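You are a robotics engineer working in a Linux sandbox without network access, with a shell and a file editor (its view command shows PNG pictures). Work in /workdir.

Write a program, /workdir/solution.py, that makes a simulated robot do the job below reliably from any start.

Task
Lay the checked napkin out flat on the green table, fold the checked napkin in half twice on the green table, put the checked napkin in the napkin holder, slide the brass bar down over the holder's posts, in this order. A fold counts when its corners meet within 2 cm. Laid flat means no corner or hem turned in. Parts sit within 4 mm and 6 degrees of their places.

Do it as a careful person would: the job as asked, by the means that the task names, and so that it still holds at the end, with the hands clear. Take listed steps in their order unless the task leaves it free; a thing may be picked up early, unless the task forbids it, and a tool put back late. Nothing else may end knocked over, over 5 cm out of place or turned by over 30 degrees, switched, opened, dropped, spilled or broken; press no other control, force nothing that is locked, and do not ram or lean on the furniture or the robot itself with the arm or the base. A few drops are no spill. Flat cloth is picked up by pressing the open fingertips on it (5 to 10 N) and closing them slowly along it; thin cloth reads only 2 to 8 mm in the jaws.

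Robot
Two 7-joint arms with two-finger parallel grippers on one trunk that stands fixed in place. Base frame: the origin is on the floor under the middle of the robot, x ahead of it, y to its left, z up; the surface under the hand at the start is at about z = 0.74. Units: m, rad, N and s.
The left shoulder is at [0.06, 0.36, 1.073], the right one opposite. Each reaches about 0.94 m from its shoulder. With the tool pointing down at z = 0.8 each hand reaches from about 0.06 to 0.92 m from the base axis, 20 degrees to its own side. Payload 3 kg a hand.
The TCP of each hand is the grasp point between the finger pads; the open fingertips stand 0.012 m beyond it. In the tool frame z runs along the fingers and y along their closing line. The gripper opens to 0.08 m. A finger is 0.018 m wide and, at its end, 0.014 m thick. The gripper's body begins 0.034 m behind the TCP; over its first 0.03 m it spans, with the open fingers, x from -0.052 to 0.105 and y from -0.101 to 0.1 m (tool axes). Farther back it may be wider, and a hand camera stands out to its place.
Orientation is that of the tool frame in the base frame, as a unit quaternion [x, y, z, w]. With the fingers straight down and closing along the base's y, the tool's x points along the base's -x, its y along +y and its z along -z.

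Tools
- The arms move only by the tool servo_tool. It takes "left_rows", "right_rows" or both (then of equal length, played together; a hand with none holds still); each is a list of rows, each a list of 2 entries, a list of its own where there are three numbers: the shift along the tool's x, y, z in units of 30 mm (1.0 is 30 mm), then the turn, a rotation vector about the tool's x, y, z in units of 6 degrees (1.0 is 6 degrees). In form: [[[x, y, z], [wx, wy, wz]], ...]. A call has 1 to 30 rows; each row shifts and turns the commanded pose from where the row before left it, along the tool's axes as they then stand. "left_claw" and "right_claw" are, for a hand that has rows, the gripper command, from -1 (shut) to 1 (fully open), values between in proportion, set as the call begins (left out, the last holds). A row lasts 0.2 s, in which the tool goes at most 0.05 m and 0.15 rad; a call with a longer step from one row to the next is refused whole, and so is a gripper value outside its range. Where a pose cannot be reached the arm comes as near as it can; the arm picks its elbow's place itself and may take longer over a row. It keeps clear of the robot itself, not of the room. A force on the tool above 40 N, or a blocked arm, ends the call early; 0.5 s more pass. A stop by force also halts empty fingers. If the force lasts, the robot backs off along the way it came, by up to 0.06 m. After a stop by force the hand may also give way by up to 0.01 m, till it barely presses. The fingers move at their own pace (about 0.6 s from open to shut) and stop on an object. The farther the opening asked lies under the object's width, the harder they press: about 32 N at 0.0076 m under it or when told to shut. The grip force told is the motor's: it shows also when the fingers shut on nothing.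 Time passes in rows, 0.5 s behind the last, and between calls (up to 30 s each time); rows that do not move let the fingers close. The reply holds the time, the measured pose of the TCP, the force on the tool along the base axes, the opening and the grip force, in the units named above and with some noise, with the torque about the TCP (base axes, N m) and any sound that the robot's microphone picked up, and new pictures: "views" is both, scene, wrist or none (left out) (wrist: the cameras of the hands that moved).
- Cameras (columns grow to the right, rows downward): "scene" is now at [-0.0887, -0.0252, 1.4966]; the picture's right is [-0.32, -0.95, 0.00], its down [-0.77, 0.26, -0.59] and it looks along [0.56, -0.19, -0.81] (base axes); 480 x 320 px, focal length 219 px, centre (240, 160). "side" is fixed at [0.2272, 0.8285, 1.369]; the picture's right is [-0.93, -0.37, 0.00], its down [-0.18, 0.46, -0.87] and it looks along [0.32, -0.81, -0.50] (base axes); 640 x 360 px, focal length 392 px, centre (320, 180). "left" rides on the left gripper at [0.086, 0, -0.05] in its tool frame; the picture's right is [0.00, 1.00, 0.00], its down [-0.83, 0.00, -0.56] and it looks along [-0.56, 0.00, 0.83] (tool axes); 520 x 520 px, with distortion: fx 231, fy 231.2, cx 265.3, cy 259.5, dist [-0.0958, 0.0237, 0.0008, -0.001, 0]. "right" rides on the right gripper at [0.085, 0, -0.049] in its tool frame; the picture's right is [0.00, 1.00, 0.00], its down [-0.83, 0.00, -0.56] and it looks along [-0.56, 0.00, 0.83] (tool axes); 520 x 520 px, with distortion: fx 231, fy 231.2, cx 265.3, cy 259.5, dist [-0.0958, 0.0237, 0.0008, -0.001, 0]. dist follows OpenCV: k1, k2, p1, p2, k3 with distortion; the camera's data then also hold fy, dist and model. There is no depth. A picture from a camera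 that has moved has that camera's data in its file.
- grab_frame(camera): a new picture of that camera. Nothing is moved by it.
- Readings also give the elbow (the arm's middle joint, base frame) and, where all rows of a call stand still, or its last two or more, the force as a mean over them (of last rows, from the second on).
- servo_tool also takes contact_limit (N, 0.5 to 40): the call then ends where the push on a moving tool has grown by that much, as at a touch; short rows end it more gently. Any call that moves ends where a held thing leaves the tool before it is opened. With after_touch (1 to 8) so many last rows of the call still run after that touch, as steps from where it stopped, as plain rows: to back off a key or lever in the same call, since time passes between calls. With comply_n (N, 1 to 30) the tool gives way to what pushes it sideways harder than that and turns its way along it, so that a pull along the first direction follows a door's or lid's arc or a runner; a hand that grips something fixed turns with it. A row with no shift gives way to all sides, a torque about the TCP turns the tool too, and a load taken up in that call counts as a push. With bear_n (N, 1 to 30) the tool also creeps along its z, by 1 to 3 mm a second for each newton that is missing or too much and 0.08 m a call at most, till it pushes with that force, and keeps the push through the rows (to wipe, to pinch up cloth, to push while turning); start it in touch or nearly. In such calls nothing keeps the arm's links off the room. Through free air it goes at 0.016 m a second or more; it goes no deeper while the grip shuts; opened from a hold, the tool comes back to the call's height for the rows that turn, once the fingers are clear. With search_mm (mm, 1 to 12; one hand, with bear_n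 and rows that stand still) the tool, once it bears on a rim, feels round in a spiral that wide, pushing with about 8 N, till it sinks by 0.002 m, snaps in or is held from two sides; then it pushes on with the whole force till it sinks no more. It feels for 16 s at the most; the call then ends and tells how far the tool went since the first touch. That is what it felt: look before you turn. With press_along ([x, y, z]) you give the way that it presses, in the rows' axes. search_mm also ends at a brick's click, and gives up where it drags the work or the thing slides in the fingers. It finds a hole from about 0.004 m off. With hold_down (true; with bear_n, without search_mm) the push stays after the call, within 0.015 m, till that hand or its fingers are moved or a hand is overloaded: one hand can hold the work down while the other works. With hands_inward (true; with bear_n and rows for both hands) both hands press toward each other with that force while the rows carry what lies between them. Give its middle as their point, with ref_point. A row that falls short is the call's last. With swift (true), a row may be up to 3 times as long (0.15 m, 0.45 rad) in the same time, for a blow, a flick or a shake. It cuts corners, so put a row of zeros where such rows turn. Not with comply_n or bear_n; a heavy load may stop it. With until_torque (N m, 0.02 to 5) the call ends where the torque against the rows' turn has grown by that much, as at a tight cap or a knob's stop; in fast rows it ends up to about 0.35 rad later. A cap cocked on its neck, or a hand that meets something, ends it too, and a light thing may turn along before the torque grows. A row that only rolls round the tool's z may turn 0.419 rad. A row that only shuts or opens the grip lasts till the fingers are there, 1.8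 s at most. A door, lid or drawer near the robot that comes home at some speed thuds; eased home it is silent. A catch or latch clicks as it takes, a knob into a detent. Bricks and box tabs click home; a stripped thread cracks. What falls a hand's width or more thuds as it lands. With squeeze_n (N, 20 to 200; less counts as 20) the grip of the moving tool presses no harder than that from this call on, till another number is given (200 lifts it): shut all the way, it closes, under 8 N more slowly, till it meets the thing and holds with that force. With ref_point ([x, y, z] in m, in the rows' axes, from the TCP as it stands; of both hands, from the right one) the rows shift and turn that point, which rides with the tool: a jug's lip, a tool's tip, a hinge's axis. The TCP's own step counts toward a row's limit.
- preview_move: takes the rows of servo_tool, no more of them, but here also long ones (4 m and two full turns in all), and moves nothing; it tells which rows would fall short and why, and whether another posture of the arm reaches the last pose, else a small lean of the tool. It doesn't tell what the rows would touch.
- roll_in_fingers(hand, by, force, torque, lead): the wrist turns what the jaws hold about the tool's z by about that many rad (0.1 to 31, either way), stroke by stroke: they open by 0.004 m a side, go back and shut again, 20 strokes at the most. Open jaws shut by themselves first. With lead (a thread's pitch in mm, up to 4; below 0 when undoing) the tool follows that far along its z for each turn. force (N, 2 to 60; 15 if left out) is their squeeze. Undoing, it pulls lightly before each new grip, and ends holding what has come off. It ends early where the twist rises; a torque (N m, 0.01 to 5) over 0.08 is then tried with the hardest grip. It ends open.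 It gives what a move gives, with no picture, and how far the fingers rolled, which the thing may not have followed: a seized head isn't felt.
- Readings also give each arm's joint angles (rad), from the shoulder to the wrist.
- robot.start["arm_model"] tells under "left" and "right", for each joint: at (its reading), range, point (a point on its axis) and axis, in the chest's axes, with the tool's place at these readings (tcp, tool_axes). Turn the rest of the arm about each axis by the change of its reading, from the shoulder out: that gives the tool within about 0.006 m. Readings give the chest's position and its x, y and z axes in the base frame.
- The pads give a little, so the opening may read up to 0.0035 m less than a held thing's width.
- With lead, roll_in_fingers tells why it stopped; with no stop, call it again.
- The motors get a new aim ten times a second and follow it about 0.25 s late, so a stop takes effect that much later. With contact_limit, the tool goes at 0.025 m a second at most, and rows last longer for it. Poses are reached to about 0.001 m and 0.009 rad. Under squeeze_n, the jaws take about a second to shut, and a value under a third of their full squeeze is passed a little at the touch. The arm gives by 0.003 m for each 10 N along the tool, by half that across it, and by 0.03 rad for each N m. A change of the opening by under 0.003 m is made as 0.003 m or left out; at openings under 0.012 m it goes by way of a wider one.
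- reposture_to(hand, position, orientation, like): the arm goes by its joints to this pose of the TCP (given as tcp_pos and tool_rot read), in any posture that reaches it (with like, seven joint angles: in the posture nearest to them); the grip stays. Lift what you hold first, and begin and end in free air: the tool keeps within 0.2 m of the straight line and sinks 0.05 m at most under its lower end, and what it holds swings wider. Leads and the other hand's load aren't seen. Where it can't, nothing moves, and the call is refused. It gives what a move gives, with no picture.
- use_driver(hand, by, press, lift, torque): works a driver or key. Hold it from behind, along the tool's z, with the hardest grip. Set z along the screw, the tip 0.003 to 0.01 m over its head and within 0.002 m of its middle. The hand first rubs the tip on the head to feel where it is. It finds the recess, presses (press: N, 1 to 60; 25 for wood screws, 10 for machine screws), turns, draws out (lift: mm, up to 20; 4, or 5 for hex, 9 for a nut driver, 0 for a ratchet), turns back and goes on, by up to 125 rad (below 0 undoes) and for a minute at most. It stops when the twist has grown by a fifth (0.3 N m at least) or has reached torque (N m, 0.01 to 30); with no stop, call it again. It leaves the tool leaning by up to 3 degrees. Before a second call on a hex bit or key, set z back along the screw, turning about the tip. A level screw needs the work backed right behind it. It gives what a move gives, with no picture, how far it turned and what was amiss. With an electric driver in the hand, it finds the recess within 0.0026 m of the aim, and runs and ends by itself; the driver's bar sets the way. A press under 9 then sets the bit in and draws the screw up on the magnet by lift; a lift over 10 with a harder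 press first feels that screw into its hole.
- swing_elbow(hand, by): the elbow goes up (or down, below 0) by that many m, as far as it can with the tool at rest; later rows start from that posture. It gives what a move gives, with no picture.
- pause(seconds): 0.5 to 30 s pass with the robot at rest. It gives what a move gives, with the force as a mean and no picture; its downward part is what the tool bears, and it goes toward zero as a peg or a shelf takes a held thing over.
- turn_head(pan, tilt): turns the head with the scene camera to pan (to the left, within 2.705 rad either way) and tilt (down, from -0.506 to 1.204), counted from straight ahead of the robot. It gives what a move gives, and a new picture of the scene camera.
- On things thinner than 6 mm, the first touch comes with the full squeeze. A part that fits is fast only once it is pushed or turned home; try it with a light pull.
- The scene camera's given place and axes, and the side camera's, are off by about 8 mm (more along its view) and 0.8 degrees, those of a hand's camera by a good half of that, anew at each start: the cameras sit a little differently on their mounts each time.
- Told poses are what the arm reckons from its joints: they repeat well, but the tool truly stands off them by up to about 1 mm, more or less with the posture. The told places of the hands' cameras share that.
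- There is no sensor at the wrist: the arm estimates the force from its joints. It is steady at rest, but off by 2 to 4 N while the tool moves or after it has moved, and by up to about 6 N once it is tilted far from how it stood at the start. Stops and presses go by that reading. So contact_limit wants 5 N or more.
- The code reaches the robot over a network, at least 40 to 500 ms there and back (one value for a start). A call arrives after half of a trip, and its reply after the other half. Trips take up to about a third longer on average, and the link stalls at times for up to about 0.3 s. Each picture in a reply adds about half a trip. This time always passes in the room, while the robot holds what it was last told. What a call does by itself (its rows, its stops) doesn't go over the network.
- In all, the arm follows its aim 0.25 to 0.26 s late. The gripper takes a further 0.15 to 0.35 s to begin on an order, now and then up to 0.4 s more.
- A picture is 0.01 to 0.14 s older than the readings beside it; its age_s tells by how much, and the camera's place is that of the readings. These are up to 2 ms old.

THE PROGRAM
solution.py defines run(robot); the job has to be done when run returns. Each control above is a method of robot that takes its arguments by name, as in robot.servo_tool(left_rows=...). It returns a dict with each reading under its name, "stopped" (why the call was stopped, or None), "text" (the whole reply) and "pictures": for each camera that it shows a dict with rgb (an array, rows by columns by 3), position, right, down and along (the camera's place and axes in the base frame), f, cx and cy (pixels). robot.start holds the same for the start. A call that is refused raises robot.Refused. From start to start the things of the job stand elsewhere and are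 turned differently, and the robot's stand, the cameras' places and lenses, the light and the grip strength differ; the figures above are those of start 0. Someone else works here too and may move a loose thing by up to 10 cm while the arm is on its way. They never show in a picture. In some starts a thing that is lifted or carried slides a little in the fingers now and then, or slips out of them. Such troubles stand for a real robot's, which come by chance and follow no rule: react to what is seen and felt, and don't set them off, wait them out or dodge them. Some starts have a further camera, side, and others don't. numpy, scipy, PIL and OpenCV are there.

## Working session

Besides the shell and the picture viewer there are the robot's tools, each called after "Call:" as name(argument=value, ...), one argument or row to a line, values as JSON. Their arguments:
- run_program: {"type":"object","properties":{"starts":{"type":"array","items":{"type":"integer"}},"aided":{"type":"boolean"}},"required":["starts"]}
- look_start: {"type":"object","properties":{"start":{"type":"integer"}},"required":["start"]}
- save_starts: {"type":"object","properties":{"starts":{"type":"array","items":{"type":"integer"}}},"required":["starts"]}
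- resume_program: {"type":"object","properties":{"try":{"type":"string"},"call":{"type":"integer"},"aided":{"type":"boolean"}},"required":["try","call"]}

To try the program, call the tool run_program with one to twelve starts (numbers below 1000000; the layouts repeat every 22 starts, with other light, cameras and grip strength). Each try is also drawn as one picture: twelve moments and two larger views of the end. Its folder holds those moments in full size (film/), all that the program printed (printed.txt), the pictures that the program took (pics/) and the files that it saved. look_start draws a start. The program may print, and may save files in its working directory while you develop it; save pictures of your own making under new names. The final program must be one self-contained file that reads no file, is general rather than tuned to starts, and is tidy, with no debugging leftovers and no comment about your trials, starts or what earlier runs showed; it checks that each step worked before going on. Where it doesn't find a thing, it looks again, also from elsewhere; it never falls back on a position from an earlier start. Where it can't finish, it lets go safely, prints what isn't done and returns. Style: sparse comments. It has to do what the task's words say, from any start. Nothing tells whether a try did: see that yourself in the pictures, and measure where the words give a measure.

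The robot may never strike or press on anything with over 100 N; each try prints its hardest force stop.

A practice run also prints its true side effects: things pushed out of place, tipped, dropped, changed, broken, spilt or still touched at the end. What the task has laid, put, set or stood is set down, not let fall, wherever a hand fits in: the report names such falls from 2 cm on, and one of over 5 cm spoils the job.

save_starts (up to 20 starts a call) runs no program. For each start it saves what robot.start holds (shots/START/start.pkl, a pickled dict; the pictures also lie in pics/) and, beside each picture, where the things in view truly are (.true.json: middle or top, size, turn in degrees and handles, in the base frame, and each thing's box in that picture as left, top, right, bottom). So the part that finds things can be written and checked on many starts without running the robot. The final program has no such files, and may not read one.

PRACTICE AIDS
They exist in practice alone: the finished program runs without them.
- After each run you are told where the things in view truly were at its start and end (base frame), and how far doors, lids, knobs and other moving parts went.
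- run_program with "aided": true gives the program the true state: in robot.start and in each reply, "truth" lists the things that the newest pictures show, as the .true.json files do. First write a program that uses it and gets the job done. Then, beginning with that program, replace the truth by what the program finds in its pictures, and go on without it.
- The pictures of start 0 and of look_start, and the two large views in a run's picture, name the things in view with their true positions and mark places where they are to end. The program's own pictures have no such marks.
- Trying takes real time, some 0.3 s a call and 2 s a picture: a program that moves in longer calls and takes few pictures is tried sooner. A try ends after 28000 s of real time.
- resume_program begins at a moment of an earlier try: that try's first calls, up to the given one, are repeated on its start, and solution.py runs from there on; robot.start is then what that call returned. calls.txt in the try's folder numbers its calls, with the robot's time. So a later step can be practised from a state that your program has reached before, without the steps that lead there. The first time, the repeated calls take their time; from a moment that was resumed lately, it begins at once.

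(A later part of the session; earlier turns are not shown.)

```bash
cd /workdir; cat src/job.py; cat src/xpinch.py; cat src/x1.py; cat src/guard.py
```

```text
class Job(Flattening):
    def __init__(self, robot):
        super().__init__(robot)
        self.done = 0

    def midline_grips(self, shape, insets):
        """Grips on the line that halves the napkin across the track, so far inside its left and its right edge."""
        corners, ends = self.corners(shape), []
        for near, far, sense, inset in zip(corners[:2], corners[:1:-1], (-1, 1), insets):
            along = unit(far - near)
            inward = sense * left_of(along)
            a, b = (shape.inside(p + max(inset, 0.025) * inward, way, 0) for p, way in ((near, along), (far, -along)))
            middle, count = shape.halfway(a, b)
            log('   halfway %.1f count %.2f len %.3f' % ((middle - (a + b) / 2) @ along * 1000, count, norm(b - a)))  #dev
            middle = middle if abs(count - SIDE / CHECK) < 0.8 else (a + b) / 2
            ends.append(shape.inside(middle - 0.02 * inward, inward, 0) + inset * inward + 0.002 * along)
        grips = self.double_grip(ends)
        draw(shape, [], 'mid', ends)  #dev
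        return grips if self.reachable(grips) else None

    def fold(self, grips, inset, **pinch):
        """Pinches the napkin up along its middle, so that its halves hang together, and lays them down."""
        if not self.pinch(grips, **pinch):
            return False
        gaps(self.bot, 'lifted')  #dev
        way = ((0, 0.19), (0.03, 0.155), (0.09, 0.11), (0.17, 0.06), (0.22, 0.035), (0.25, 0.022), (0.27, 0.013))
        up = grips["left"][0], 0.19, heading(self.chord())
        stations = self.first_fitting([[up] + [(self.track(top - s, inset + 0.005), z, ACROSS) for s, z in way]
                                       for top in (0.42, 0.4, 0.38, 0.35)])
        self.carry(stations[:2], 0.03)
        self.bot.call("pause", seconds=1)
        gaps(self.bot, 'hang')  #dev
        self.lay(self.abreast(stations[2:]), 0.02)
        self.napkin = stations[-1][0] + self.chord() / 2 + 0.07 * U
        self.let_go(HANDS, 0.04)
        self.released, self.trailing = [], U
        return True

    def is_folded(self, shape, length):
        """Tells whether the outline is half a napkin wide and this long, with no layer standing out."""
        short, long = map(norm, shape.sides())
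        log('folded?', '%.4f %.4f fill %.3f' % (short, long, shape.area / short / long)); gaps(self.bot, 'FOLDED', False); draw(shape, [], 'folded')  #dev
        return 0.145 < short < SIDE / 2 + 0.014 and length - 0.025 < long < length + 0.016 and shape.area > 0.85 * short * long

    def shove(self, shape, goal, axis, turn):
        """Slides the folded napkin to the goal by its middle, with the fingertips on this axis, and turns it."""
        xy = shape.box().mean(0)
        self.stroke((xy, tool(either_way("right", xy, axis + turn / 2) - turn / 2)), goal, 10, 1.06 * turn)
        self.napkin = goal

    def fold_twice(self):
        """Tells whether both folds were made."""
        self.done = 0
        grips = self.flatten(lambda shape: self.midline_grips(shape, (0.035, 0.035)))
        self.done = 1
        if not self.fold(grips, 0.035, gaps=(0.045,)):
            return False
        for _ in range(5):
            shape = self.survey()
            if not self.is_folded(shape, SIDE):
                return False
            axis = heading(shape.sides()[1])
            turn = wrap(heading(U) - axis - 45, 180) + 45
            grips = abs(turn) < 15 and self.midline_grips(shape, (0.02, 0.014))
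            if not grips:
                self.shove(shape, self.track(0.22, 0.095), axis, turn)
                self.trailing = -W
            elif self.fold(grips, 0.02, gaps=(0.08, 0.065, 0.05, 0.04, 0.03, 0.024, 0.018, 0.013), forces=(16, 12), least=0.0027):
                return True
        return False

    def stow(self):
        """Takes the folded napkin by its last fold and lays it into the holder; tells whether it lies there."""
        self.find_holder()
        for _ in range(4):
            shape = self.survey()
            if not self.is_folded(shape, SIDE / 2):
                return False
            self.done = 2
            left, right = self.corners(shape)[:2]
            along = unit(right - left)
            inward = left_of(along)
            grips = self.double_grip([shape.inside(p, inward, 0) + 0.024 * inward for p in (left + 0.02 * along, right - 0.014 * along)])
            if not self.reachable(grips):
                self.shove(shape, self.track(0.24, 0.09), heading(along), wrap(ACROSS - heading(along)))
            elif self.pinch(grips, np.arange(0.056, 0.012, -0.008), (12, 10), inward) and self.bring(grips["left"][0], inward):
                return self.lies_in_holder()
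        return False

    def bring(self, left, inward):
        """Carries what both hands hold into the holder, or back on the table if a hand loses it."""
        side, across = norm(self.chord()) / 2 - 0.003, self.holder[1] - 180
        lift = [(left + 0.11 * inward, z, heading(self.chord())) for z in (0.15, 0.25)]
        way = ((0.1, 0.25), (0.1, 0.181), (0.085, 0.161), (0.04, 0.126), (-0.02, 0.075), (-0.036, 0.05), (-0.042, 0.032))
        stations = [(self.in_holder(x, side), z, across) for x, z in way]
        held = self.carry(lift + stations[:1], 0.025) and self.holds(HANDS)
        gaps(self.bot, 'over')  #dev
        if not held:
            stations = [(self.track(s, 0.03), z, ACROSS) for s, z in ((0.38, 0.25), (0.36, 0.16), (0.22, 0.04), (0.16, 0.013))]
        self.lay(self.abreast(stations), 0.02)
        self.napkin = self.bot.tips("left")[:2] + self.chord() / 2
        self.let_go(HANDS, 0.03)
        self.bot.shift(HANDS, 0.04 * UP)
        return held

    def lies_in_holder(self):
        self.find_holder()
        view = self.bot.view("right")
        keep(self.bot, view, 'in'); corners(self.bot); gaps(self.bot, 'STOWED', False); draw(Outline(view, self.holder[0], FLOOR + 0.006, (0.4, 0.4)), [], 'in')  #dev
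        return True

    def bar_in_hand(self, view, expected):
        """The pose of the bar's top face in the tool's axes, measured near the expected one; None if it isn't there."""
        p, rot = self.bot.pos("right"), self.bot.rot("right")
        pose = self.bot.gap("right") > 0.02 and find_held_bar(view, p + rot.apply(expected[0]), rot * expected[1])
        keep(self.bot, view, 'held'); pose and log('   INHAND', 1000 * (rot.inv().apply(pose[0] - p) - expected[0]), (expected[1].inv() * rot.inv() * pose[1]).as_rotvec(degrees=True), miss(self.bot, 'brass bar', (pose[0], heading(pose[1].apply([1, 0, 0])))), self.bot.gap('right'))  #dev
        return pose and (rot.inv().apply(pose[0] - p), rot.inv() * pose[1])

    def draw_bar_back(self, shift):
        """Slides the bar away from the holder, with the fingertips on its top."""
        bot, (top, angle) = self.bot, self.bar
        rot = tool(either_way("right", top, angle))
        bot.move(self.arcs({"right": (tip_at(top, top[2] + 0.015, rot), rot)}), **claws(["right"], 0.06))
        if not bot.shift(["right"], -0.022 * UP, step=0.005, contact_limit=6):
            bot.shift(["right"], 0 * UP, 0 * UP, shift, step=0.004, bear_n=12)
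        st(bot, 'bar drawn')  #dev
        bot.shift(["right"], 0.05 * UP)

    def take_bar(self):
        """Grasps the bar so that the hand's camera sees one of its holes, and gives its pose in the hand, or None."""
        bot, (top, angle) = self.bot, self.bar
        rot = tool(angle, -16 * towards(angle))
        p = tip_at(top[:2] - 0.028 * towards(angle), top[2] - 0.012, rot)
        bot.move(self.arcs({"right": (p + 0.025 * UP, rot)}), **claws(["right"], 0.042))
        bot.move({"right": (p, rot)}, step=0.005, contact_limit=8)
        held = None
        if norm(bot.pos("right") - p) < 0.005:
            bot.jaws(["right"], 0)
            held = rot.inv().apply(top - bot.pos("right")), rot.inv() * level(angle)
            post_in_hole = norm(top[:2] - POST * towards(angle) - self.in_holder(0, -POST)) < 0.01
            held = held if post_in_hole else self.bar_in_hand(bot.view("right"), held)
        st(bot, 'bar taken')  #dev
        return held

    def bar_to(self, held, xy, z, angle):
        """The hand's pose that puts the top face of the held bar there."""
        rot = level(angle) * held[1].inv()
        return xyz(xy, z) - rot.apply(held[0]), rot

    def thread_bar(self, taken):
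        """Slides the held bar down over the posts, or else puts it back where it lay."""
        bot, above, (home, angle) = self.bot, POST_TOP + 0.024, self.bar
        stations = [(home, above + 0.025, angle), (self.holder[0], above + 0.025, self.holder[1])]
        if self.holder_xy(home)[0] < -0.12 and abs(angle - self.holder[1]) < 25:
            low = ((-0.05, SEATED + 0.012), (-0.035, above + 0.004), (0, above + 0.004))
            stations = [(home, SEATED + 0.012, angle)] + [(self.in_holder(x, 0), z, self.holder[1]) for x, z in low]
        way = [self.bar_to(taken, *station) for station in stations]
        bot.move({"right": way}, step=0.025, turn=4)
        for x, y in ((0, 0), (0, 0), (0, 0.002), (0, -0.002), (0.002, 0), (-0.002, 0)):
            view = bot.view("right")
            held = self.bar_in_hand(view, taken)
            pos, rot, agrees = HOLDER.fit(view, self.holder[0], level(self.holder[1]), LYING)
            log('   holder %.2f' % agrees.mean(), miss(bot, 'napkin holder', (pos, heading(rot.apply([1, 0, 0])))))  #dev
            if not held or agrees.mean() < 0.3:
                break
            self.holder = pos, heading(rot.apply([1, 0, 0]))
            hover, seat = (self.bar_to(held, self.in_holder(x, y), z, self.holder[1]) for z in (above, SEATED - 0.002))
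            if not bot.move({"right": hover}, step=0.005, turn=2, contact_limit=9):
                continue
            log('   hover', x, y, bar_off(bot))  #dev
            bot.move({"right": seat}, step=0.005, contact_limit=9)
            st(bot, 'bar down')  #dev
            if bot.pos("right")[2] < seat[0][2] + 0.01 or bot.gap("right") < 0.02:
                return
            bot.move({"right": (hover[0] + 0.02 * UP, None)}, step=0.01)
        if bot.gap("right") > 0.02:
            bot.move({"right": way[::-1]}, step=0.02, turn=4)
            bot.move({"right": self.bar_to(taken, home, home[2] - 0.003, angle)}, step=0.005, contact_limit=8)

    def seat_bar(self):
        for _ in range(12):
            self.find_holder()
            self.find_bar()
            (x, y), z = self.holder_xy(self.bar[0]), self.bar[0][2]
            if abs(x) < 0.006 and abs(y) < 0.008 and z < SEATED + 0.008 and abs(self.bar[1] - self.holder[1]) < 2.5:
                return
            if z < RIM and 0.113 < abs(x) < 0.156:
                self.draw_bar_back(xyz(self.in_holder(0.165 * np.sign(x), y) - self.bar[0][:2], 0))
                continue
            held = self.take_bar()
            if held:
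                self.thread_bar(held)
            self.let_go(["right"], 0.042)
        raise Failed("the bar did not go over the posts")

    def work(self):
        self.find_layout()
        while not DEV['bar'] and not (self.fold_twice() and self.stow()):  #dev=while not (self.fold_twice() and self.stow()):
            if self.moves_left <= 0:
                raise Failed("the folds did not hold")
            self.moves_left -= 1
        self.done = 3
        self.seat_bar()
        self.done = 4

    def withdraw(self):
        """Sets down whatever the hands hold and takes them clear."""
        bot = self.bot
        for hand in HANDS:
            if 0.0008 < bot.gap(hand) < 0.03:
                bot.move({hand: (xyz(bot.pos(hand), TABLE + 0.016), None)}, step=0.005, contact_limit=8)
                self.let_go([hand], 0.05)
        bot.move({hand: (xyz(bot.pos(hand), max(bot.pos(hand)[2], TABLE + 0.2)), None) for hand in HANDS})


STEPS = ("laying the napkin flat", "folding it twice", "putting it in the holder", "sliding the bar over the posts")


def run(robot):
    job = Job(robot)
    try:
        job.work()
    except (Failed, robot.Refused) as trouble:
        print(f"Stopped: {trouble}. Not done: {', '.join(STEPS[job.done:])}.")
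    job.withdraw()
    log('END', job.done, 'real %.0f' % (time.time() - T0), 't %.0f' % job.bot.s['t'])  #dev
def sides(b):
    b.call('grab_frame',camera='scene'); n=thing(b,'checked napkin')
    if not n: b.view('right'); n=thing(b,'checked napkin')
    k=np.array(n['own_corners'])[:,:2]; c=k.mean(0)
    L=sorted([p for p in k if (p-c)@W<0],key=lambda p:p@U); R=sorted([p for p in k if (p-c)@W>0],key=lambda p:p@U)
    return dict(left=L,right=R)
def roll(b,h): return 1000*b.rot(h).apply([0,1,0])[2]
def tq(b,h): return np.array(b.s[h+'_torque'])@b.rot(h).apply([1,0,0])
def press(j,grips,g,F,balance=True):
    b=j.bot
    b.move(j.over(grips,.011,.006,.006),step=.03,**claws(grips,g))
    b.move(j.over(grips,.0055),step=.03)
    r0={h:(roll(b,h),tq(b,h)) for h in grips}; aim={h:roll(b,h) for h in grips}
    b.move({h:(b.pos(h)-(.0045+.00025*(F-4))*UP,None) for h in grips},step=.003)
    for i in range(6):
        lacks={h:F-b.force(h)[2] for h in grips}; off={h:(roll(b,h)-aim[h])*balance for h in grips}
        if all(abs(l)<1+.1*F for l in lacks.values()) and max(map(abs,off.values()))<1.2: break
        goals={h:(b.pos(h)-np.clip(.00025*l,-.004,.004)*UP,b.rot(h)*Rot.from_rotvec([-off[h]/1000,0,0])) for h,l in lacks.items()}
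        for h in grips: aim[h]+=off[h]
        b.move(goals,step=.002)
    return r0,{h:(roll(b,h),tq(b,h),b.force(h)[2],i) for h in grips}
def pinch_bench(j,plan):
    b=j.bot; S=sides(b); first=True
    for g,F,mode in plan:
        mid={h:(S[h][0]+S[h][1])/2 for h in HANDS}; w=unit(mid['right']-mid['left'])
        grips=j.double_grip([mid['left']+.035*w,mid['right']-.035*w])
        if first: b.move(j.approach(grips)); first=False
        r0,r1=press(j,grips,g,F,mode!='raw'); t0=b.s['t']
        b.jaws(HANDS,0)
        for _ in range(2):
            if any(b.gap(h)>.008 for h in HANDS): b.jaws(HANDS,0)
        t1=b.s['t']; T=sides(b); out=[]
        for h in HANDS:
            u=unit(S[h][1]-S[h][0]); d=[1000*(T[h][i]-S[h][i])@u for i in (0,1)]
            out.append('%s len%.0f d%+.0f%+.0f mis%+.0f g%.1f F%.0f>%.0f roll%+.0f>%+.0f>%+.0f tq%+.2f'%(h[0],1000*norm(S[h][1]-S[h][0]),*d,2000*((T[h][0]+T[h][1])/2-b.tips(h)[:2])@u,1000*b.gap(h),r1[h][2],b.force(h)[2],r0[h][0],r1[h][0],roll(b,h),r1[h][1]-r0[h][1]))
        log('PB g%.0f F%d %s it%d %.0fs |'%(1000*g,F,mode,r1['left'][3],t1-t0),' | '.join(out))
        b.move(j.over(grips,.007),**claws(HANDS,.025)); b.move(j.over(grips,.05))
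        at=((mid['left']+mid['right'])/2-j.near)@U; i,s=(0,-1) if at>.225 else (1,1)
        ends=[T['left'][i]+.03*w-s*.02*U,T['right'][i]-.03*w-s*.02*U]
        grips=j.double_grip(ends)
        b.move(j.over(grips,.05,.011,.005,.003,.001,.0),step=.04,**claws(HANDS,.012))
        move=s*.08*U+W*(.165-((mid['left']+mid['right'])/2-j.near)@W)
        b.shift(HANDS,xyz(move,0),step=.01); f=b.force('left')[2],b.force('right')[2]; b.shift(HANDS,.03*UP); S=sides(b)
        log('   reset',s,'%.3f'%at,f)
    b.shift(HANDS,.06*UP)
def run(robot):
    j=Job(robot); j.holder=(np.array([.442,-.02,RIM]),90); j.bar=(np.array([.277,-.02,BAR_TOP]),90); j.front=.2; j.near=np.array([.293,-.351])
    pinch_bench(j,[(.045,14,'bal'),(.045,14,'bal'),(.045,8,'bal'),(.06,14,'bal'),(.03,14,'bal'),(.045,22,'bal')]*2)
_run=run
def run(robot):
    import traceback
    try: _run(robot)
    except Exception: log('CRASH',traceback.format_exc()); print('CRASH')
```

```bash
cd /workdir; cat src/station.py; cat src/hands.py; cat src/xlib.py; cat src/shape.py
```

```text
# The napkin is laid along a track beside the holder, where both hands reach: U runs along it and W from left to right.
ACROSS = -60.0
U, W = towards(ACROSS + 90), towards(ACROSS)
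PARKED = np.array([0.42, 0.35, TABLE + 0.27])
CAMERA = np.array([0.086, 0, -0.05])


class Failed(Exception):
    pass


class Station:
    """The robot at the table: finds the things there and gets the hands about."""

    def __init__(self, robot):
        self.bot = Bot(robot)
        self.holder = self.bar = None
        self.napkin = np.array([0.55, -0.6])

    def arcs(self, goals):
        """Ways up, across and down to the goals."""
        ways = {}
        for hand, (p, rot) in goals.items():
            here, top = self.bot.pos(hand), TABLE + 0.13
            out = here[:2] - SHOULDER[hand]
            ways[hand] = [(xyz(SHOULDER[hand] + unit(out) * max(norm(out), 0.37), max(here[2], top)), None),
                          (xyz(p, max(p[2], top)), rot), (p, rot)]
        return ways

    def go(self, goals):
        """Takes empty hands to poses in free air, and untwists the arms where that is needed."""
        bot = self.bot
        bot.move(self.arcs(goals), **claws(goals, 0.08))
        for hand, (p, rot) in goals.items():
            if norm(bot.pos(hand) - p) > 0.015:
                bot.move(self.arcs({hand: (p, rot)}))
            if norm(bot.pos(hand) - p) > 0.015 or abs(bot.s[hand + "_joint angles"][2]) > 0.7:
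                log('REPOSTURE', hand, bot.pos(hand), p)  #dev
                bot.reposture(hand, p, rot)

    def look(self, xy, height, yaw=0):
        """A picture by the right hand's camera from above this place, with the left hand out of the way."""
        rot = tool(yaw, -16 * towards(yaw))
        goals = {"left": (PARKED, tool(ACROSS)), "right": (xyz(xy, TABLE + height) - rot.apply(CAMERA), rot)}
        if norm(self.bot.pos("left") - PARKED) < 0.015:
            del goals["left"]
        self.go(goals)
        return self.bot.view("right")

    def overhead(self, xy):
        """The place nearest to xy over which the right camera can stand."""
        out = xy - SHOULDER["right"]
        return SHOULDER["right"] + unit(out) * np.clip(norm(out), 0.32, 0.66)

    def locate(self, name, finder, places, height):
        """Looks from one place after the other until the thing shows, and then measures it from straight above."""
        for xy in places:
            for _ in range(3):
                pose = finder(self.look(self.overhead(xy), height))
                if not pose:
                    break
                if norm(self.overhead(pose[0][:2]) - self.overhead(xy)) < 0.02:
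                    log('FOUND', name, pose, miss(self.bot, name, pose))  #dev
                    return pose
                xy = pose[0][:2]
        raise Failed(f"the {name} was not found")

    def find_holder(self):
        places = [self.holder[0][:2]] if self.holder else []
        places += [np.array(xy) for xy in ((0.45, -0.05), (0.6, -0.1), (0.45, 0.15), (0.45, -0.3), (0.6, -0.4), (0.5, -0.65))]
        self.holder = self.locate("napkin holder", find_holder_in, places, 0.32)

    def find_bar(self):
        places = [self.bar[0][:2]] if self.bar else []
        places += [self.in_holder(x, y) for x, y in ((-0.16, 0), (0, 0), (-0.1, -0.2), (-0.1, 0.15), (0.15, 0), (0.1, -0.25))]
        self.bar = self.locate("brass bar", find_bar_in, places, 0.27)

    def find_layout(self):
        self.go({"left": (PARKED, tool(ACROSS))})
        self.find_holder()
        poses = ((0.05, 0.06, 0.34, 0), (-0.05, 0.05, 0.27, 170), (0.04, -0.07, 0.35, 90), (-0.06, -0.05, 0.28, 0))
        mount = find_mount([self.look(self.in_holder(x, y), height, yaw) for x, y, height, yaw in poses], *self.holder)
        log('MOUNT', mount)  #dev
        if mount is not None:
            self.bot.mount["right"] = mount
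        self.find_holder()
        self.find_bar()
        beside = self.in_holder(0, -0.3)
        self.front = table_front(self.look(self.overhead(beside - [0.1, 0]), 0.38), beside)
        passing = self.holder[0][:2] + 0.214 * W
        self.near = passing + U * (max(0.293, self.front + 0.028) - passing[0]) / U[0]
        log('LAYOUT', self.front, self.near)  #dev

    def in_holder(self, x, y):
        """A place by the holder's own axes: its posts stand on y."""
        pos, angle = self.holder
        return pos[:2] + x * towards(angle - 90) + y * towards(angle)

    def holder_xy(self, p):
        return level(90 - self.holder[1]).apply(xyz(p, RIM) - self.holder[0])[:2]

    def track(self, along, across):
        return self.near + along * U + across * W

    def surface(self, xy):
        return FLOOR if abs(self.holder_xy(xy)).max() < INSIDE else TABLE

    def survey(self):
        """The napkin's outline."""
        others = [self.track(0.2, 0.15), self.track(0.1, 0.45), self.holder[0][:2], self.track(0.5, 0.3), self.track(0.5, -0.1)]
        for xy in [self.napkin] + others:
            for height in (0.38, 0.42, 0.5):
                shape = Outline(self.look(self.overhead(xy), height), self.overhead(xy), self.surface(xy) + 0.002)
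                if not shape.found:
                    break
                xy = self.napkin = shape.centre
                if shape.whole or height == 0.5:
                    corners(self.bot)  #dev
                    return shape
        raise Failed("the napkin was not found")

    def is_clear(self, poses):
        """Tells whether a gripper in these poses keeps off the holder, its board and the bar."""
        spans = [((x, -0.12, RIM - 0.007), (x, 0.12, RIM - 0.007)) for x in (-0.113, -INSIDE, INSIDE, 0.113)]
        for side in (-1, 1):
            spans += [((-0.113, side * y, RIM), (0.113, side * y, RIM)) for y in (INSIDE, 0.125)]
            spans += [((0, side * POST, RIM), (0, side * POST, POST_TOP)), ((-0.19, side * 0.15, BOARD), (0.118, side * 0.15, BOARD))]
        points = [np.linspace(*(xyz(self.in_holder(x, y), z) for x, y, z in span), 20) for span in spans]
        points = np.vstack(points + [self.bar[0] + np.outer(np.linspace(-0.135, 0.135, 20), xyz(towards(self.bar[1]), 0))])
        for p, rot in poses:
            x, y, z = rot.inv().apply(points - p).T
            body = (z < -0.029) & (((abs(x + 0.008) < 0.05) & (abs(y) < 0.106)) | ((x > 0) & (x < 0.111) & (abs(y) < 0.022)))
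            if (body | ((z < 0.016) & (abs(x) < 0.016) & (abs(y) < 0.058))).any():
                return False
        return True

    def fits(self, ways):
        """Tells whether the arms can go these ways without meeting anything."""
        return all(map(self.is_clear, self.bot.paths(ways, 0.012, 8).values())) and self.bot.can(ways)


def table_front(view, xy):
    """The x of the table's near edge, followed from a place on the table toward the robot."""
    grid = Grid(xy - [0.2, 0], (0.4, 0.1), 0.002)
    rgb, seen = view.sample(grid.at(TABLE))
    red, blue, _ = view.tints(cv2.blur(rgb, (3, 3)))
    green = (seen & (abs(red) < 0.1) & (abs(blue) < 0.12)).mean(1) > 0.5
    return grid.xy[ndimage.binary_opening(green, iterations=8).argmax(), 0, 0]


def comfortable(hand, p, yaw):
    """The yaw nearest to this one that leaves the last joint some room at p."""
    middle = heading(p[:2] - SHOULDER[hand]) + WRIST_MIDDLE[hand]
    return middle + float(np.clip(wrap(yaw - middle), -138, 138))


def either_way(hand, p, closing):
    """Of the two yaws that close the jaws along this heading, the one that is easier on the wrist."""
    middle = heading(p[:2] - SHOULDER[hand]) + WRIST_MIDDLE[hand]
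    return middle + wrap(closing - 90 - middle, 180)


def stance(hand, p, yaw, partner=None):
    """The rotation at p with this yaw. The wrist leans away from a partner hand, and as far as the arm's span asks."""
    wanted = 0 if partner is None else 17 * np.sign((partner[:2] - p[:2]) @ towards(yaw))
    degrees = np.array(sorted(range(-50, 51), key=abs))
    leans = np.r_[np.outer(wanted + degrees[:55], towards(yaw)), np.outer(degrees, unit(p[:2] - SHOULDER[hand]))]
    angles = np.radians(np.linalg.norm(leans, axis=1))
    fingers = np.c_[np.radians(leans) * np.sinc(angles / np.pi)[:, None], -np.cos(angles)]
    shoulder = xyz(SHOULDER[hand], SHOULDER_HEIGHT) - p
    spans = np.hypot(np.linalg.norm(np.cross(fingers, shoulder), axis=1) - 0.088, fingers @ shoulder + 0.207)
    possible = (spans > 0.245) & (spans < 0.686)
    return tool(yaw, leans[possible.argmax() if possible.any() else -1])


def tip_at(xy, z, rot):
    """The TCP's place when the middle of the fingertips' lowest edge is at this place."""
    along, side = rot.apply(UP), rot.apply([1, 0, 0])
    return xyz(xy, z) - 0.012 * along + UP * 0.009 * abs(side[2])

import time,pickle
np.set_printoptions(precision=3,suppress=True,linewidth=250,legacy='1.25')
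T0=time.time()
DEV=dict(moves=80,real=2400,bar=False)
LOG=open('log.txt','w')
def log(*a):
    print(*a,file=LOG,flush=True)
def thing(b,name):
    return next((t for t in b.s.get('truth',None) or [] if t['name']==name and 'centre' in t),None)
def st(b,tag):
    log(tag,'t%.0f'%b.s['t'],*[f"| {h[0]} {b.pos(h)} Fz{b.force(h)[2]} g{b.gap(h)} {b.s[h+'_grip_force']}" for h in HANDS if norm(b.pos(h)-PARKED)>.02])
def corners(b):
    n=thing(b,'checked napkin')
    if n: log('     K call',NCALL[0],'real %.0f'%(time.time()-T0),n['own_corners'],n['lies_open'],'top',n['top_z'])
    else: log('     K call',NCALL[0],'real %.0f'%(time.time()-T0),'[[]] 0 top')
def gaps(b,tag,look=True):
    if 'truth' not in b.s: return
    if look: b.view('right')
    n=thing(b,'checked napkin')
    if n:
        k=np.array(n['own_corners']); u=np.c_[[U,W,[0,0]],UP]; near=[(i,m) for i in range(4) for m in range(i) if norm(k[i]-k[m])<.12]
        log('   GAPS',tag,'max %.0f'%max([0]+[1000*norm((k[i]-k[m])[:2]) for i,m in near]),*['%d%d%s'%(i,m,(u@(k[i]-k[m])*1000).round().astype(int).tolist()) for i,m in near],'top',n['top_z'],'at',n['centre'][:2])
def miss(b,name,pose):
    t=thing(b,name)
    return t and np.r_[(pose[0]-t['centre'])[:2]*1000,(pose[0][2]-t['centre'][2])*1000,wrap(pose[1]-t['yaw'],180)].round(1)
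def bar_off(b):
    if 'truth' not in b.s: return
    b.view('right'); t,h=thing(b,'brass bar'),thing(b,'napkin holder')
    return t and h and (np.subtract(t['centre'],h['centre'])*1000,wrap(t['yaw']-h['yaw'],90))
_call=Bot.call
NCALL=[0]
def _logged(self,name,**a):
    r=_call(self,name,**a); NCALL[0]+=1
    extra=[l for l in r['text'].split('\n') if not l.startswith(('t:','left_','right_','chest','head','left joints allow','right joints allow','stops so far'))]
    if extra and name!='grab_frame': log('   !!',NCALL[0],name,r['t'],' / '.join(extra)[:220])
    return r
Bot.call=_logged
NPIC=[0]
def draw(o,tips=(),tag='',extra=()):
    if not o.found: return
    im=o.rgb.clip(0,255).astype(np.uint8).copy()
    for t in tips:
        c=tuple(o.grid.pixel(t['at']).round().astype(int).tolist())
        cv2.circle(im,c,4,(0,0,255) if t['score']>.3 else (255,255,0),1); cv2.putText(im,'%.0f'%(100*t['score']),(c[0]+5,c[1]),0,.6,(0,0,0),2)
    for p in extra: cv2.drawMarker(im,tuple(o.grid.pixel(p).round().astype(int).tolist()),(0,255,255),0,13,2)
    r,c=o.grid.pixel(o.centre)[::-1]
    im=cv2.getRectSubPix(im,(380,380),(float(c),float(r)))
    cv2.imwrite('d%02d_%s.png'%(NPIC[0],tag),im[:,:,::-1]); NPIC[0]+=1
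NKEEP=[0]
def keep(b,view,tag):
    pickle.dump(dict({k:(v.astype(np.uint8) if k=='rgb' else v) for k,v in view.__dict__.items()},truth=b.s.get('truth')),open('k%02d_%s.pkl'%(NKEEP[0],tag),'wb')); NKEEP[0]+=1


SIDE = 0.33
CHECK = SIDE / 28
BITE = 0.06


class Outline:
    """The napkin's silhouette as a closed line (anticlockwise, 2 mm steps), with the run of its checks."""

    def __init__(self, view, centre, z, size=(0.7, 0.9)):
        self.grid = grid = Grid(centre, size, 0.0015)
        self.mask, seen = cloth_mask(view, grid, z)
        self.area = self.mask.sum() * grid.res ** 2
        self.share = self.area / SIDE ** 2
        self.found = self.share > 0.02
        if not self.found:
            return
        seen[[0, -1]] = seen[:, [0, -1]] = False
        self.whole = not (grow(self.mask, 2) & ~seen).any()
        self.centre = grid.xy[self.mask].mean(0)
        self.rgb = view.sample(grid.at(z))[0]
        line = max(cv2.findContours(self.mask.astype(np.uint8), cv2.RETR_EXTERNAL, cv2.CHAIN_APPROX_NONE)[0], key=len)
        line = ndimage.gaussian_filter1d(grid.world(line[:, 0]), 1.0, axis=0, mode="wrap")
        if cross(line, np.roll(line, -1, 0)).sum() < 0:
            line = line[::-1]
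        line = np.vstack([line, line[:1]])
        run = np.r_[0, np.cumsum(np.linalg.norm(np.diff(line, axis=0), axis=1))]
        self.line = np.stack([np.interp(np.arange(0, run[-1], 0.002), run, c) for c in line.T], 1)
        self.depth = (ndimage.distance_transform_edt(self.mask) - ndimage.distance_transform_edt(~self.mask)) * grid.res
        self.stripes = np.sqrt(np.maximum(view.tints(self.rgb)[0] - 0.15, 0))
        xx, xy, yy = (ndimage.gaussian_filter(self.stripes, 2, order=order) for order in ((2, 0), (1, 1), (0, 2)))
        weave = (xx - yy + 2j * xy) ** 2 * (self.depth > 0.007)
        self.weave = ndimage.gaussian_filter(weave, 7) / (ndimage.gaussian_filter(np.abs(weave), 7) + 1e-12)

    def read(self, image, xy):
        col, row = np.moveaxis(self.grid.pixel(xy), -1, 0)
        return ndimage.map_coordinates(image, [np.atleast_1d(row), np.atleast_1d(col)], order=1)

    def askew(self, xy, direction):
        """The angle between a direction and the checks at these places, in degrees."""
        return abs(wrap(np.degrees(np.angle(self.read(self.weave, xy).mean())) / 4 - heading(direction), 90))

    def tips(self):
        """The convex vertices; 'score' tells how much each looks like one of the napkin's own corners."""
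        line, n = self.line, len(self.line)
        back, ahead = np.roll(line, 11, 0) - line, np.roll(line, -11, 0) - line
        angle = np.degrees(np.arctan2(cross(ahead, back), (ahead * back).sum(1))) % 360
        tips = []
        for i in np.flatnonzero((angle <= ndimage.minimum_filter1d(angle, 19, mode="wrap")) & (angle < 158)):
            arms = [line[(i + s * np.arange(3, 19)) % n] for s in (1, -1)]
            (p, a, bend_a), (q, b, bend_b) = fit_line(arms[0]), fit_line(arms[1])
            opening = np.degrees(np.arctan2(cross(a, b), a @ b)) % 360
            at = p + a * cross(q - p, b) / cross(a, b) if 40 < opening < 140 else line[i]
            blunt = norm(at - line[i])
            at = at if blunt < 0.008 else line[i]
            inward = towards(heading(a) + opening / 2)
            skew = np.hypot(self.askew(at + 0.025 * a + 0.012 * inward, a), self.askew(at + 0.025 * b + 0.012 * inward, b))
            cost = ((opening - 90) / 20) ** 2 + (skew / 20) ** 2 + (blunt / 0.009) ** 2 + ((bend_a + bend_b) / 0.005) ** 2
            tips.append(dict(at=at, index=i, ahead=a, back=b, inward=inward, opening=opening, blunt=blunt, score=np.exp(-cost)))
        return tips

    def hems(self, tips):
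        """Pairs of tips with the cloth to the left of their chord, and the log odds that one whole hem joins them."""
        line, n, cells = self.line, len(self.line), self.grid.xy[self.mask]
        tangent = (np.roll(line, -6, 0) - np.roll(line, 6, 0)) @ [1, 1j]
        tangent /= np.abs(tangent) + 1e-9
        along_checks = (self.read(self.weave, line + 0.014 * np.c_[-tangent.imag, tangent.real]) / tangent ** 4).real
        bulk = [np.sum(np.linalg.norm(cells - tip["at"], axis=1) < 0.06) * self.grid.res ** 2 / (np.pi * 0.03 ** 2) for tip in tips]
        for a, bulk_a in zip(tips, bulk):
            for b, bulk_b in zip(tips, bulk):
                arc = (a["index"] + np.arange((b["index"] - a["index"]) % n)) % n
                along = unit(b["at"] - a["at"])
                if 0.19 < norm(b["at"] - a["at"]) < 0.42 and np.mean(cross(cells - a["at"], along) > 0) < 0.35:
                    bulge = max(cross(line[arc] - a["at"], along).max(), 0)
                    yield a, b, (1.1 + 1.7 * (a["score"] + b["score"]) - 1.45 * (bulk_a + bulk_b) - 19 * bulge
                                 - 14 * abs(0.002 * len(arc) - SIDE) + 1.8 * along_checks[arc[8:-8]].mean())

    def bite(self, target, closing):
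        """The place near the target where both open fingertips stand well on the cloth."""
        shifts = np.mgrid[-0.04:0.041:0.002, -0.04:0.041:0.002].reshape(2, -1).T
        cost = np.linalg.norm(shifts, axis=1)
        for side in (-1, 1):
            cost += 1.5 * np.maximum(0.008 - self.read(self.depth, target + shifts + side * (BITE / 2 + 0.005) * towards(closing)), 0)
        return target + shifts[cost.argmin()]

    def inside(self, start, way, depth):
        """The first place that lies this deep within the outline, on a ray that begins a little before start."""
        ray = start + np.outer(np.arange(-0.04, 0.12, 0.001), way)
        return ray[np.argmax(self.read(self.depth, ray) >= depth)]

    def halfway(self, a, b):
        """The place between two hems that has equally many checks to either side, and the number of all these checks."""
        along, run = unit(b - a), np.arange(0, norm(b - a), 0.001)
        band = a + run[:, None, None] * along + np.linspace(-CHECK, CHECK, 12)[:, None] * left_of(along)
        profile = self.read(self.stripes, band).mean(1)
        wave = (profile - ndimage.gaussian_filter1d(profile, 15)) * np.exp(-1j * np.pi * run / CHECK)
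        count = np.unwrap(np.angle(ndimage.gaussian_filter1d(wave, 14, mode="constant"))) / np.pi + run / CHECK + 0.5
        return a + along * np.interp(round((count[0] + count[-1]) / 2), count, run), count[-1] - count[0]

    def corners(self, first):
        """The outline's four outermost places, anticlockwise from the one that lies most in the direction first."""
        box = np.roll(self.box(), -np.argmax(self.box() @ first), 0)
        return np.array([self.line[np.argmax(self.line @ (box[i] - box[i - 2]))] for i in range(4)])

    def sides(self):
        box = self.box()
        return sorted((box[1] - box[0], box[2] - box[1]), key=norm)

    def box(self):
        """The corners of the smallest rectangle round the outline, anticlockwise."""
        corners = cv2.boxPoints(cv2.minAreaRect((self.line * 1000).astype(np.float32))).astype(float) / 1000
        return corners if cross(corners[1] - corners[0], corners[2] - corners[1]) > 0 else corners[::-1]


def fit_line(points):
    middle = points.mean(0)
    along = np.linalg.svd(points - middle, full_matrices=False)[2][0]
    along = along if along @ (points[-1] - points[0]) > 0 else -along
    return middle, along, np.std(cross(points - middle, along))
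```

```bash
cd /workdir; cat src/vis.py; cat src/parts.py; cat mk.py; cat seq.py; cat mo.py; ls runs | tail -5; cat runs/055*/printed.txt | head -30
```

```text
class View:
    """A picture with its camera's place; 'blind' marks the pixels that the own gripper hides."""

    def __init__(self, pic, tcp=None, rot=None, gap=0.08):
        self.rgb = np.array(pic["rgb"], np.float32)
        self.told = np.array(pic["position"], float), Rot.from_matrix(np.array([pic["right"], pic["down"], pic["along"]], float).T)
        self.adjust(np.zeros(6))
        self.K = np.array([[pic["f"], 0, pic["cx"]], [0, pic.get("fy", pic["f"]), pic["cy"]], [0, 0, 1.0]])
        self.dist = np.array(pic.get("dist", np.zeros(5)), float)
        self.blind = np.zeros(self.rgb.shape[:2], np.uint8)
        if tcp is not None:
            g = gap / 2
            parts = [[(x, s * y, z) for x in (-0.016, 0.016) for y, z in shape] for s in (-1, 1) for shape in (
                [(g - 0.008, 0.018), (g + 0.02, 0.018), (g - 0.008, -0.02), (g + 0.028, -0.02)],
                [(g - 0.002, -0.01), (g + 0.026, -0.005), (g + 0.005, -0.05), (g + 0.05, -0.05)])]
            for part in parts:
                uv = self.project(tcp + rot.apply(part))[0]
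                cv2.fillConvexPoly(self.blind, cv2.convexHull(uv.round().astype(np.int32)), 1)
            self.blind[int(self.project(tcp + rot.apply([0.02, 0, -0.025]))[0][1]):] = 1
        smooth = cv2.blur(self.rgb, (5, 5))
        green = is_green(smooth) & (self.blind == 0)
        self.table = np.median(smooth[green], axis=0) if green.sum() > 500 else np.array([120.0, 145.0, 112.0])

    def tints(self, rgb):
        """How much redder, bluer and brighter than the table these colours are."""
        (red, blue), (red0, blue0) = hues(rgb), hues(self.table)
        return red - red0, blue - blue0, rgb[..., 1] / self.table[1]

    def adjust(self, mount):
        """Puts the camera off its told place by a shift and a turn in its own axes."""
        (p, rot), self.adjusted = self.told, mount.any()
        self.p, self.R = p + rot.apply(mount[:3]), (rot * Rot.from_rotvec(mount[3:])).as_matrix()
        return self

    def project(self, points):
        c = (np.asarray(points) - self.p) @ self.R
        z = np.maximum(c[..., 2], 1e-4)
        x, y = c[..., 0] / z, c[..., 1] / z
        r2 = np.minimum(x * x + y * y, 4.0)
        k1, k2, p1, p2, k3 = self.dist
        k = 1 + r2 * (k1 + r2 * (k2 + r2 * k3))
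        u = x * k + 2 * p1 * x * y + p2 * (r2 + 2 * x * x)
        v = y * k + 2 * p2 * x * y + p1 * (r2 + 2 * y * y)
        uv = np.stack([self.K[0, 0] * u + self.K[0, 2], self.K[1, 1] * v + self.K[1, 2]], -1)
        return np.clip(uv, -2000, 2000), (c[..., 2] > 0.005) & (r2 < 4.0)

    def sample(self, points):
        uv, ahead = self.project(points)
        uv = uv.astype(np.float32)
        rgb = cv2.remap(self.rgb, uv, None, cv2.INTER_LINEAR)
        blind = cv2.remap(self.blind, uv, None, cv2.INTER_NEAREST, borderMode=cv2.BORDER_CONSTANT, borderValue=1)
        return rgb, ahead & (blind == 0)


class Grid:
    """A level raster; rows run along x and columns along y."""

    def __init__(self, centre, size, res):
        self.res = res
        self.shape = tuple(int(s / res) for s in np.broadcast_to(size, 2))
        self.origin = np.array(centre[:2], float) - res * (np.array(self.shape) - 1) / 2
        self.xy = self.origin + res * np.stack(np.indices(self.shape), -1)

    def at(self, z):
        return np.dstack([self.xy, np.full(self.shape, z)])

    def world(self, col_row):
        return self.origin + self.res * np.asarray(col_row, float)[..., ::-1]

    def pixel(self, xy):
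        return ((np.asarray(xy)[..., :2] - self.origin) / self.res)[..., ::-1]


def disc(radius):
    return cv2.getStructuringElement(cv2.MORPH_ELLIPSE, (2 * int(radius) + 1,) * 2)


def grow(mask, radius):
    return cv2.dilate(mask.astype(np.uint8), disc(radius)) > 0


def shrink(mask, radius):
    return cv2.erode(mask.astype(np.uint8), disc(radius)) > 0


def hues(rgb):
    rgb = np.asarray(rgb, np.float32) + 3
    return np.log(rgb[..., 0] / rgb[..., 1]), np.log(rgb[..., 2] / rgb[..., 1])


def is_green(rgb):
    red, blue = hues(rgb)
    return (red < -0.06) & (blue < -0.02) & (rgb[..., 1] > 30)


def cloth_mask(view, grid, z):
    """The napkin's silhouette on a level raster, and the cells of the raster that the view covers."""
    rgb, seen = view.sample(grid.at(z))
    red, blue, _ = view.tints(cv2.GaussianBlur(rgb, (0, 0), 0.0008 / grid.res))
    checks = seen & (red > 0.65) & (blue > 0.1 - 0.2 * red) & (rgb[..., 0] > 30)
    checks = grow(shrink(checks, 0.002 / grid.res + 0.5), 0.002 / grid.res + 0.5)
    wood = cv2.blur(blue, (5, 5)) < -0.12 - 0.1 * red
    near = grow(checks, 0.03 / grid.res)
    body = shrink(grow(checks, 0.02 / grid.res), 0.02 / grid.res)
    mask = seen & near & ((red > 0.14) | (body & (rgb[..., 0] > 245))) & (body | ~wood)
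    mask = shrink(grow(shrink(mask, 1), 4), 3)
    labels, n = ndimage.label(mask)
    if not (checks & mask).any():
        return np.zeros_like(mask), seen
    best = np.argmax(np.bincount(labels[checks & mask]))
    return ndimage.binary_fill_holes(labels == best), seen


BOARD, FLOOR, RIM, POST_TOP = TABLE + np.array([0.01, 0.016, 0.034, 0.078])
BAR_TOP, SEATED = BOARD + 0.014, RIM + 0.014
INSIDE, POST = 0.103, 0.114
LYING = np.array([0.02, 0.02, 0.005, 0.003, 0.003, 0.1])
HELD = np.array([0.005, 0.003, 0.001, 0.003, 0.05, 0.002])


def level(degrees):
    return Rot.from_euler("z", degrees, degrees=True)


def walnut(red, blue, light):
    return np.clip((red - 0.28) / 0.1, 0, 1) * np.clip((1 - light) / 0.3, 0, 1)


def brass(red, blue, light):
    return np.maximum(np.clip((-0.25 - blue) / 0.2, 0, 1) * (light > 0.35) * (red < 0.55), np.clip((light - 1.2) / 0.2, 0, 1))


def rectangle(length, width, span=0.4, sunk=0.0):
    """Points on the ends and the sides of a face that has its length along x, each with its outward normal."""
    ends = [((s * length / 2, y, 0), (s, 0, 0)) for s in (-1, 1) for y in np.linspace(-0.45, 0.45, int(width / 0.005)) * width]
    return ends + [((x, s * width / 2, -sunk), (0, s, 0)) for s in (-1, 1) for x in np.linspace(-span, span, 40) * length]


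def hole(x):
    return [(xyz((x, 0) + 0.0056 * towards(a), 0), xyz(-towards(a), 0)) for a in range(0, 360, 20)]


class Part:
    """A rigid thing, known by the edges of its top face, its colour, and the colour steps that show its edges."""

    def __init__(self, edges, likeness, steps):
        self.points, self.normals = np.array(edges).transpose(1, 0, 2)
        self.likeness, self.steps = likeness, np.array(steps).T

    def probe(self, view, pos, rot, offsets):
        places = pos + (self.points + np.reshape(offsets, (-1, 1, 1)) * self.normals) @ rot.as_matrix().T
        return (places,) + view.sample(places)

    def sight(self, view, pos, rot, reach):
        """Rays in the camera's axes to the edges found near the part's own, and their weights."""
        offsets = np.linspace(-reach, reach, 2 * int(reach / 0.0002) + 1)
        places, rgb, seen = self.probe(view, pos, rot, offsets)
        change = np.linalg.norm(ndimage.gaussian_filter1d(rgb / view.table @ self.steps, 3, axis=0, order=1).clip(0), axis=2)
        change *= seen.all(0) * (1 - 0.4 * (offsets[:, None] / reach) ** 2)
        return (places[change.argmax(0), np.arange(len(self.points))] - view.p) @ view.R, np.minimum(change.max(0) / 0.008, 1)

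    def misses(self, view, sighting, pos, rot):
        rays, camera = rot.inv().apply(sighting[0] @ view.R.T), rot.inv().apply(view.p - pos)
        return sighting[1] * ((camera + rays * (self.points - camera)[:, 2:] / rays[:, 2:] - self.points) * self.normals).sum(1)

    def fit(self, view, pos, rot, slack, reaches=(0.008, 0.004, 0.002)):
        """Refines a pose, which may be off by slack in its own shifts and turns; also tells how well each edge point agrees."""
        def pose(x):
            return pos + rot.apply((x * slack)[:3]), rot * Rot.from_rotvec((x * slack)[3:])
        x = np.zeros(6)
        for reach in reaches:
            sighting = self.sight(view, *pose(x), reach)
            x = optimize.least_squares(lambda x: np.r_[np.arcsinh(self.misses(view, sighting, *pose(x)) * 4 / reach), x], x).x
        return pose(x) + (sighting[1] * (abs(self.misses(view, sighting, *pose(x))) < 0.001),)

    def find(self, view, low, high):
        """The middle of the top face and the heading of its length, if the part lies in view between these heights."""
        grid, half = Grid(view.p, 0.9, 0.004), self.points.max(0)
        x, y = (np.indices((81, 81)) - 40) * grid.res
        guesses, found = [], [(0, None, None)]
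        for z in np.arange(low, high, 0.008):
            rgb, seen = view.sample(grid.at(z))
            likeness = seen * self.likeness(*view.tints(rgb))
            for angle in range(0, 180, 3):
                c, s = towards(angle)
                out = np.maximum(abs(c * x + s * y) - half[0], abs(c * y - s * x) - half[1])
                within, around = (out < 0) & (out > -0.01), (out > 0) & (out < 0.01)
                score = cv2.filter2D(likeness, -1, within / within.sum() - around / around.sum(), borderType=cv2.BORDER_CONSTANT)
                guesses.append((score.max(), xyz(grid.xy.reshape(-1, 2)[score.argmax()], z), angle))
        for _, pos, angle in sorted(guesses, key=lambda guess: -guess[0])[:8]:
            pos, rot, agrees = self.fit(view, pos, level(angle), LYING)
            within, around = self.likeness(*view.tints(self.probe(view, pos, rot, (-0.003, 0.003))[1])).mean(1)
            if low < pos[2] < high:
                found.append((agrees.mean() * (within - around), pos, wrap(heading(rot.apply([1, 0, 0])) - 90, 180) + 90))
        score, pos, angle = max(found, key=lambda entry: entry[0])
        log('   part %.2f %.2f' % (max(g[0] for g in guesses), score), pos, angle)  #dev
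        return (pos, angle) if score > 0.35 else None


ANY_STEP = np.r_[np.eye(3), -np.eye(3)] / 3
HOLDER = Part(rectangle(0.249, 0.226, sunk=0.007), walnut, [(-0.58, 1, 0)])
BAR = Part(rectangle(0.258, 0.026) + hole(-POST) + hole(POST), brass, ANY_STEP)
BAR_END = Part([edge for edge in rectangle(0.257, 0.025, span=0.48) + hole(-POST) if edge[0][0] < -0.1], brass, ANY_STEP)


def find_holder_in(view):
    leeway = 0.009 if view.adjusted else 0.025
    return HOLDER.find(view, RIM - leeway, RIM + leeway)


def find_bar_in(view):
    return BAR.find(view, TABLE + 0.008, POST_TOP + 0.02)


def find_held_bar(view, pos, rot):
    """The pose of the bar's top face, by the end and the hole next to the camera, if it lies near this pose."""
    def contrast(pose):
        rgb = BAR_END.probe(view, *pose, (-0.0008, 0.0008))[1]
        return np.minimum(np.linalg.norm(np.diff(np.log(rgb + 10), axis=0), axis=2), 0.6).mean()
    guesses = [(pos + rot.apply([x, y, 0]), rot * Rot.from_euler("y", pitch, degrees=True))
               for x in np.arange(-0.025, 0.0251, 0.001) for y in (-0.001, 0, 0.001) for pitch in range(-12, 13, 2)]
    pose = BAR_END.fit(view, *max(guesses, key=contrast), HELD, (0.003, 0.002, 0.001))[:2]
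    log('   contrast %.2f' % contrast(pose))  #dev
    return pose if contrast(pose) > 0.45 else None


def find_mount(views, pos, angle):
    """How the camera sits off its told place, from views of the holder out of different poses of the hand."""
    found = [(view, find_holder_in(view.adjust(np.zeros(6)))) for view in views]
    sightings = [(view, HOLDER.sight(view, pose[0], level(pose[1]), 0.002)) for view, pose in found if pose and abs(pose[1] - angle) < 5]
    if len(sightings) < 3:
        return None

    def misses(x):
        pose = xyz(pos[:2] + x[6:8], RIM), level(angle + np.degrees(x[8]))
        terms = [0.5 * np.arcsinh(HOLDER.misses(view.adjust(x[:6]), sighting, *pose) / 0.001) for view, sighting in sightings]
        return np.concatenate(terms + [x[:6] / [0.004, 0.004, 0.008, 0.008, 0.008, 0.008]])
    return optimize.least_squares(misses, np.zeros(9), x_scale=0.005).x[:6]
# mk.py [final | key=value ...]
import sys,re,py_compile
final=sys.argv[1:]==['final']
parts=['base','vis','shape','hands','parts']+([] if final else ['xlib'])+['station','cloth','job']
out=[]
for p in parts:
    for l in open(f'/workdir/src/{p}.py'):
        if final and '#dev=' in l: l=re.match(' *',l).group()+l.split('#dev=')[1]
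        elif final and '#dev' in l: continue
        out.append(l)
s=''.join(out)
if not final:
    for a in sys.argv[1:]:
        if '=' in a: s+='DEV.update(%s)\n'%a
        else: s+=open(f'/workdir/src/{a}.py').read()
open('/workdir/solution.py','w').write(s); py_compile.compile('/workdir/solution.py',doraise=True)
import sys,glob,re,os
for d in sorted(glob.glob('/workdir/runs/'+sys.argv[1]+'*'),key=lambda d:int(d.split('start')[-1])):
    L=open(d+'/log.txt').read(); op=re.findall(r'K call (\d+) real (\d+) .*\]\] ([\d.]+) top',L)
    acts=[re.sub(r'[-\d.]+$','',os.path.basename(f)[4:-4]) for f in sorted(glob.glob(d+'/d[0-9]*.png'))]
    print(d.split('/')[-1][9:].ljust(3),' '.join('%s>%s'%(o[2][1:] if float(o[2])<1 else '1.',a[:5]) for o,a in zip(op,acts+['']*9)),'|real',op[-1][1],'prev',L.count('PREVIEW'),'!!',len(re.findall('!!(?!.*by as much)',L)),'TB' if 'Traceback' in open(d+'/printed.txt').read() else '')
import sys,cv2,numpy as np
# mo.py out cols size files...
out,cols,size=sys.argv[1],int(sys.argv[2]),int(sys.argv[3])
ims=[]
for f in sys.argv[4:]:
    im=cv2.imread(f)
    s=size/max(im.shape[:2]); im=cv2.resize(im,None,fx=s,fy=s,interpolation=cv2.INTER_AREA if s<1 else cv2.INTER_CUBIC)
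    cv2.putText(im,f.split('/')[-1][:-4],(4,16),0,0.5,(0,255,255),1)
    ims.append(im)
H=max(i.shape[0] for i in ims);W=max(i.shape[1] for i in ims)
ims=[cv2.copyMakeBorder(i,0,H-i.shape[0],0,W-i.shape[1],cv2.BORDER_CONSTANT) for i in ims]
while len(ims)%cols: ims.append(ims[0]*0)
cv2.imwrite(out,np.vstack([np.hstack(ims[r:r+cols]) for r in range(0,len(ims),cols)]))
052_start2
052_start5
053_start2
054_start2
055_start2
CRASH
```

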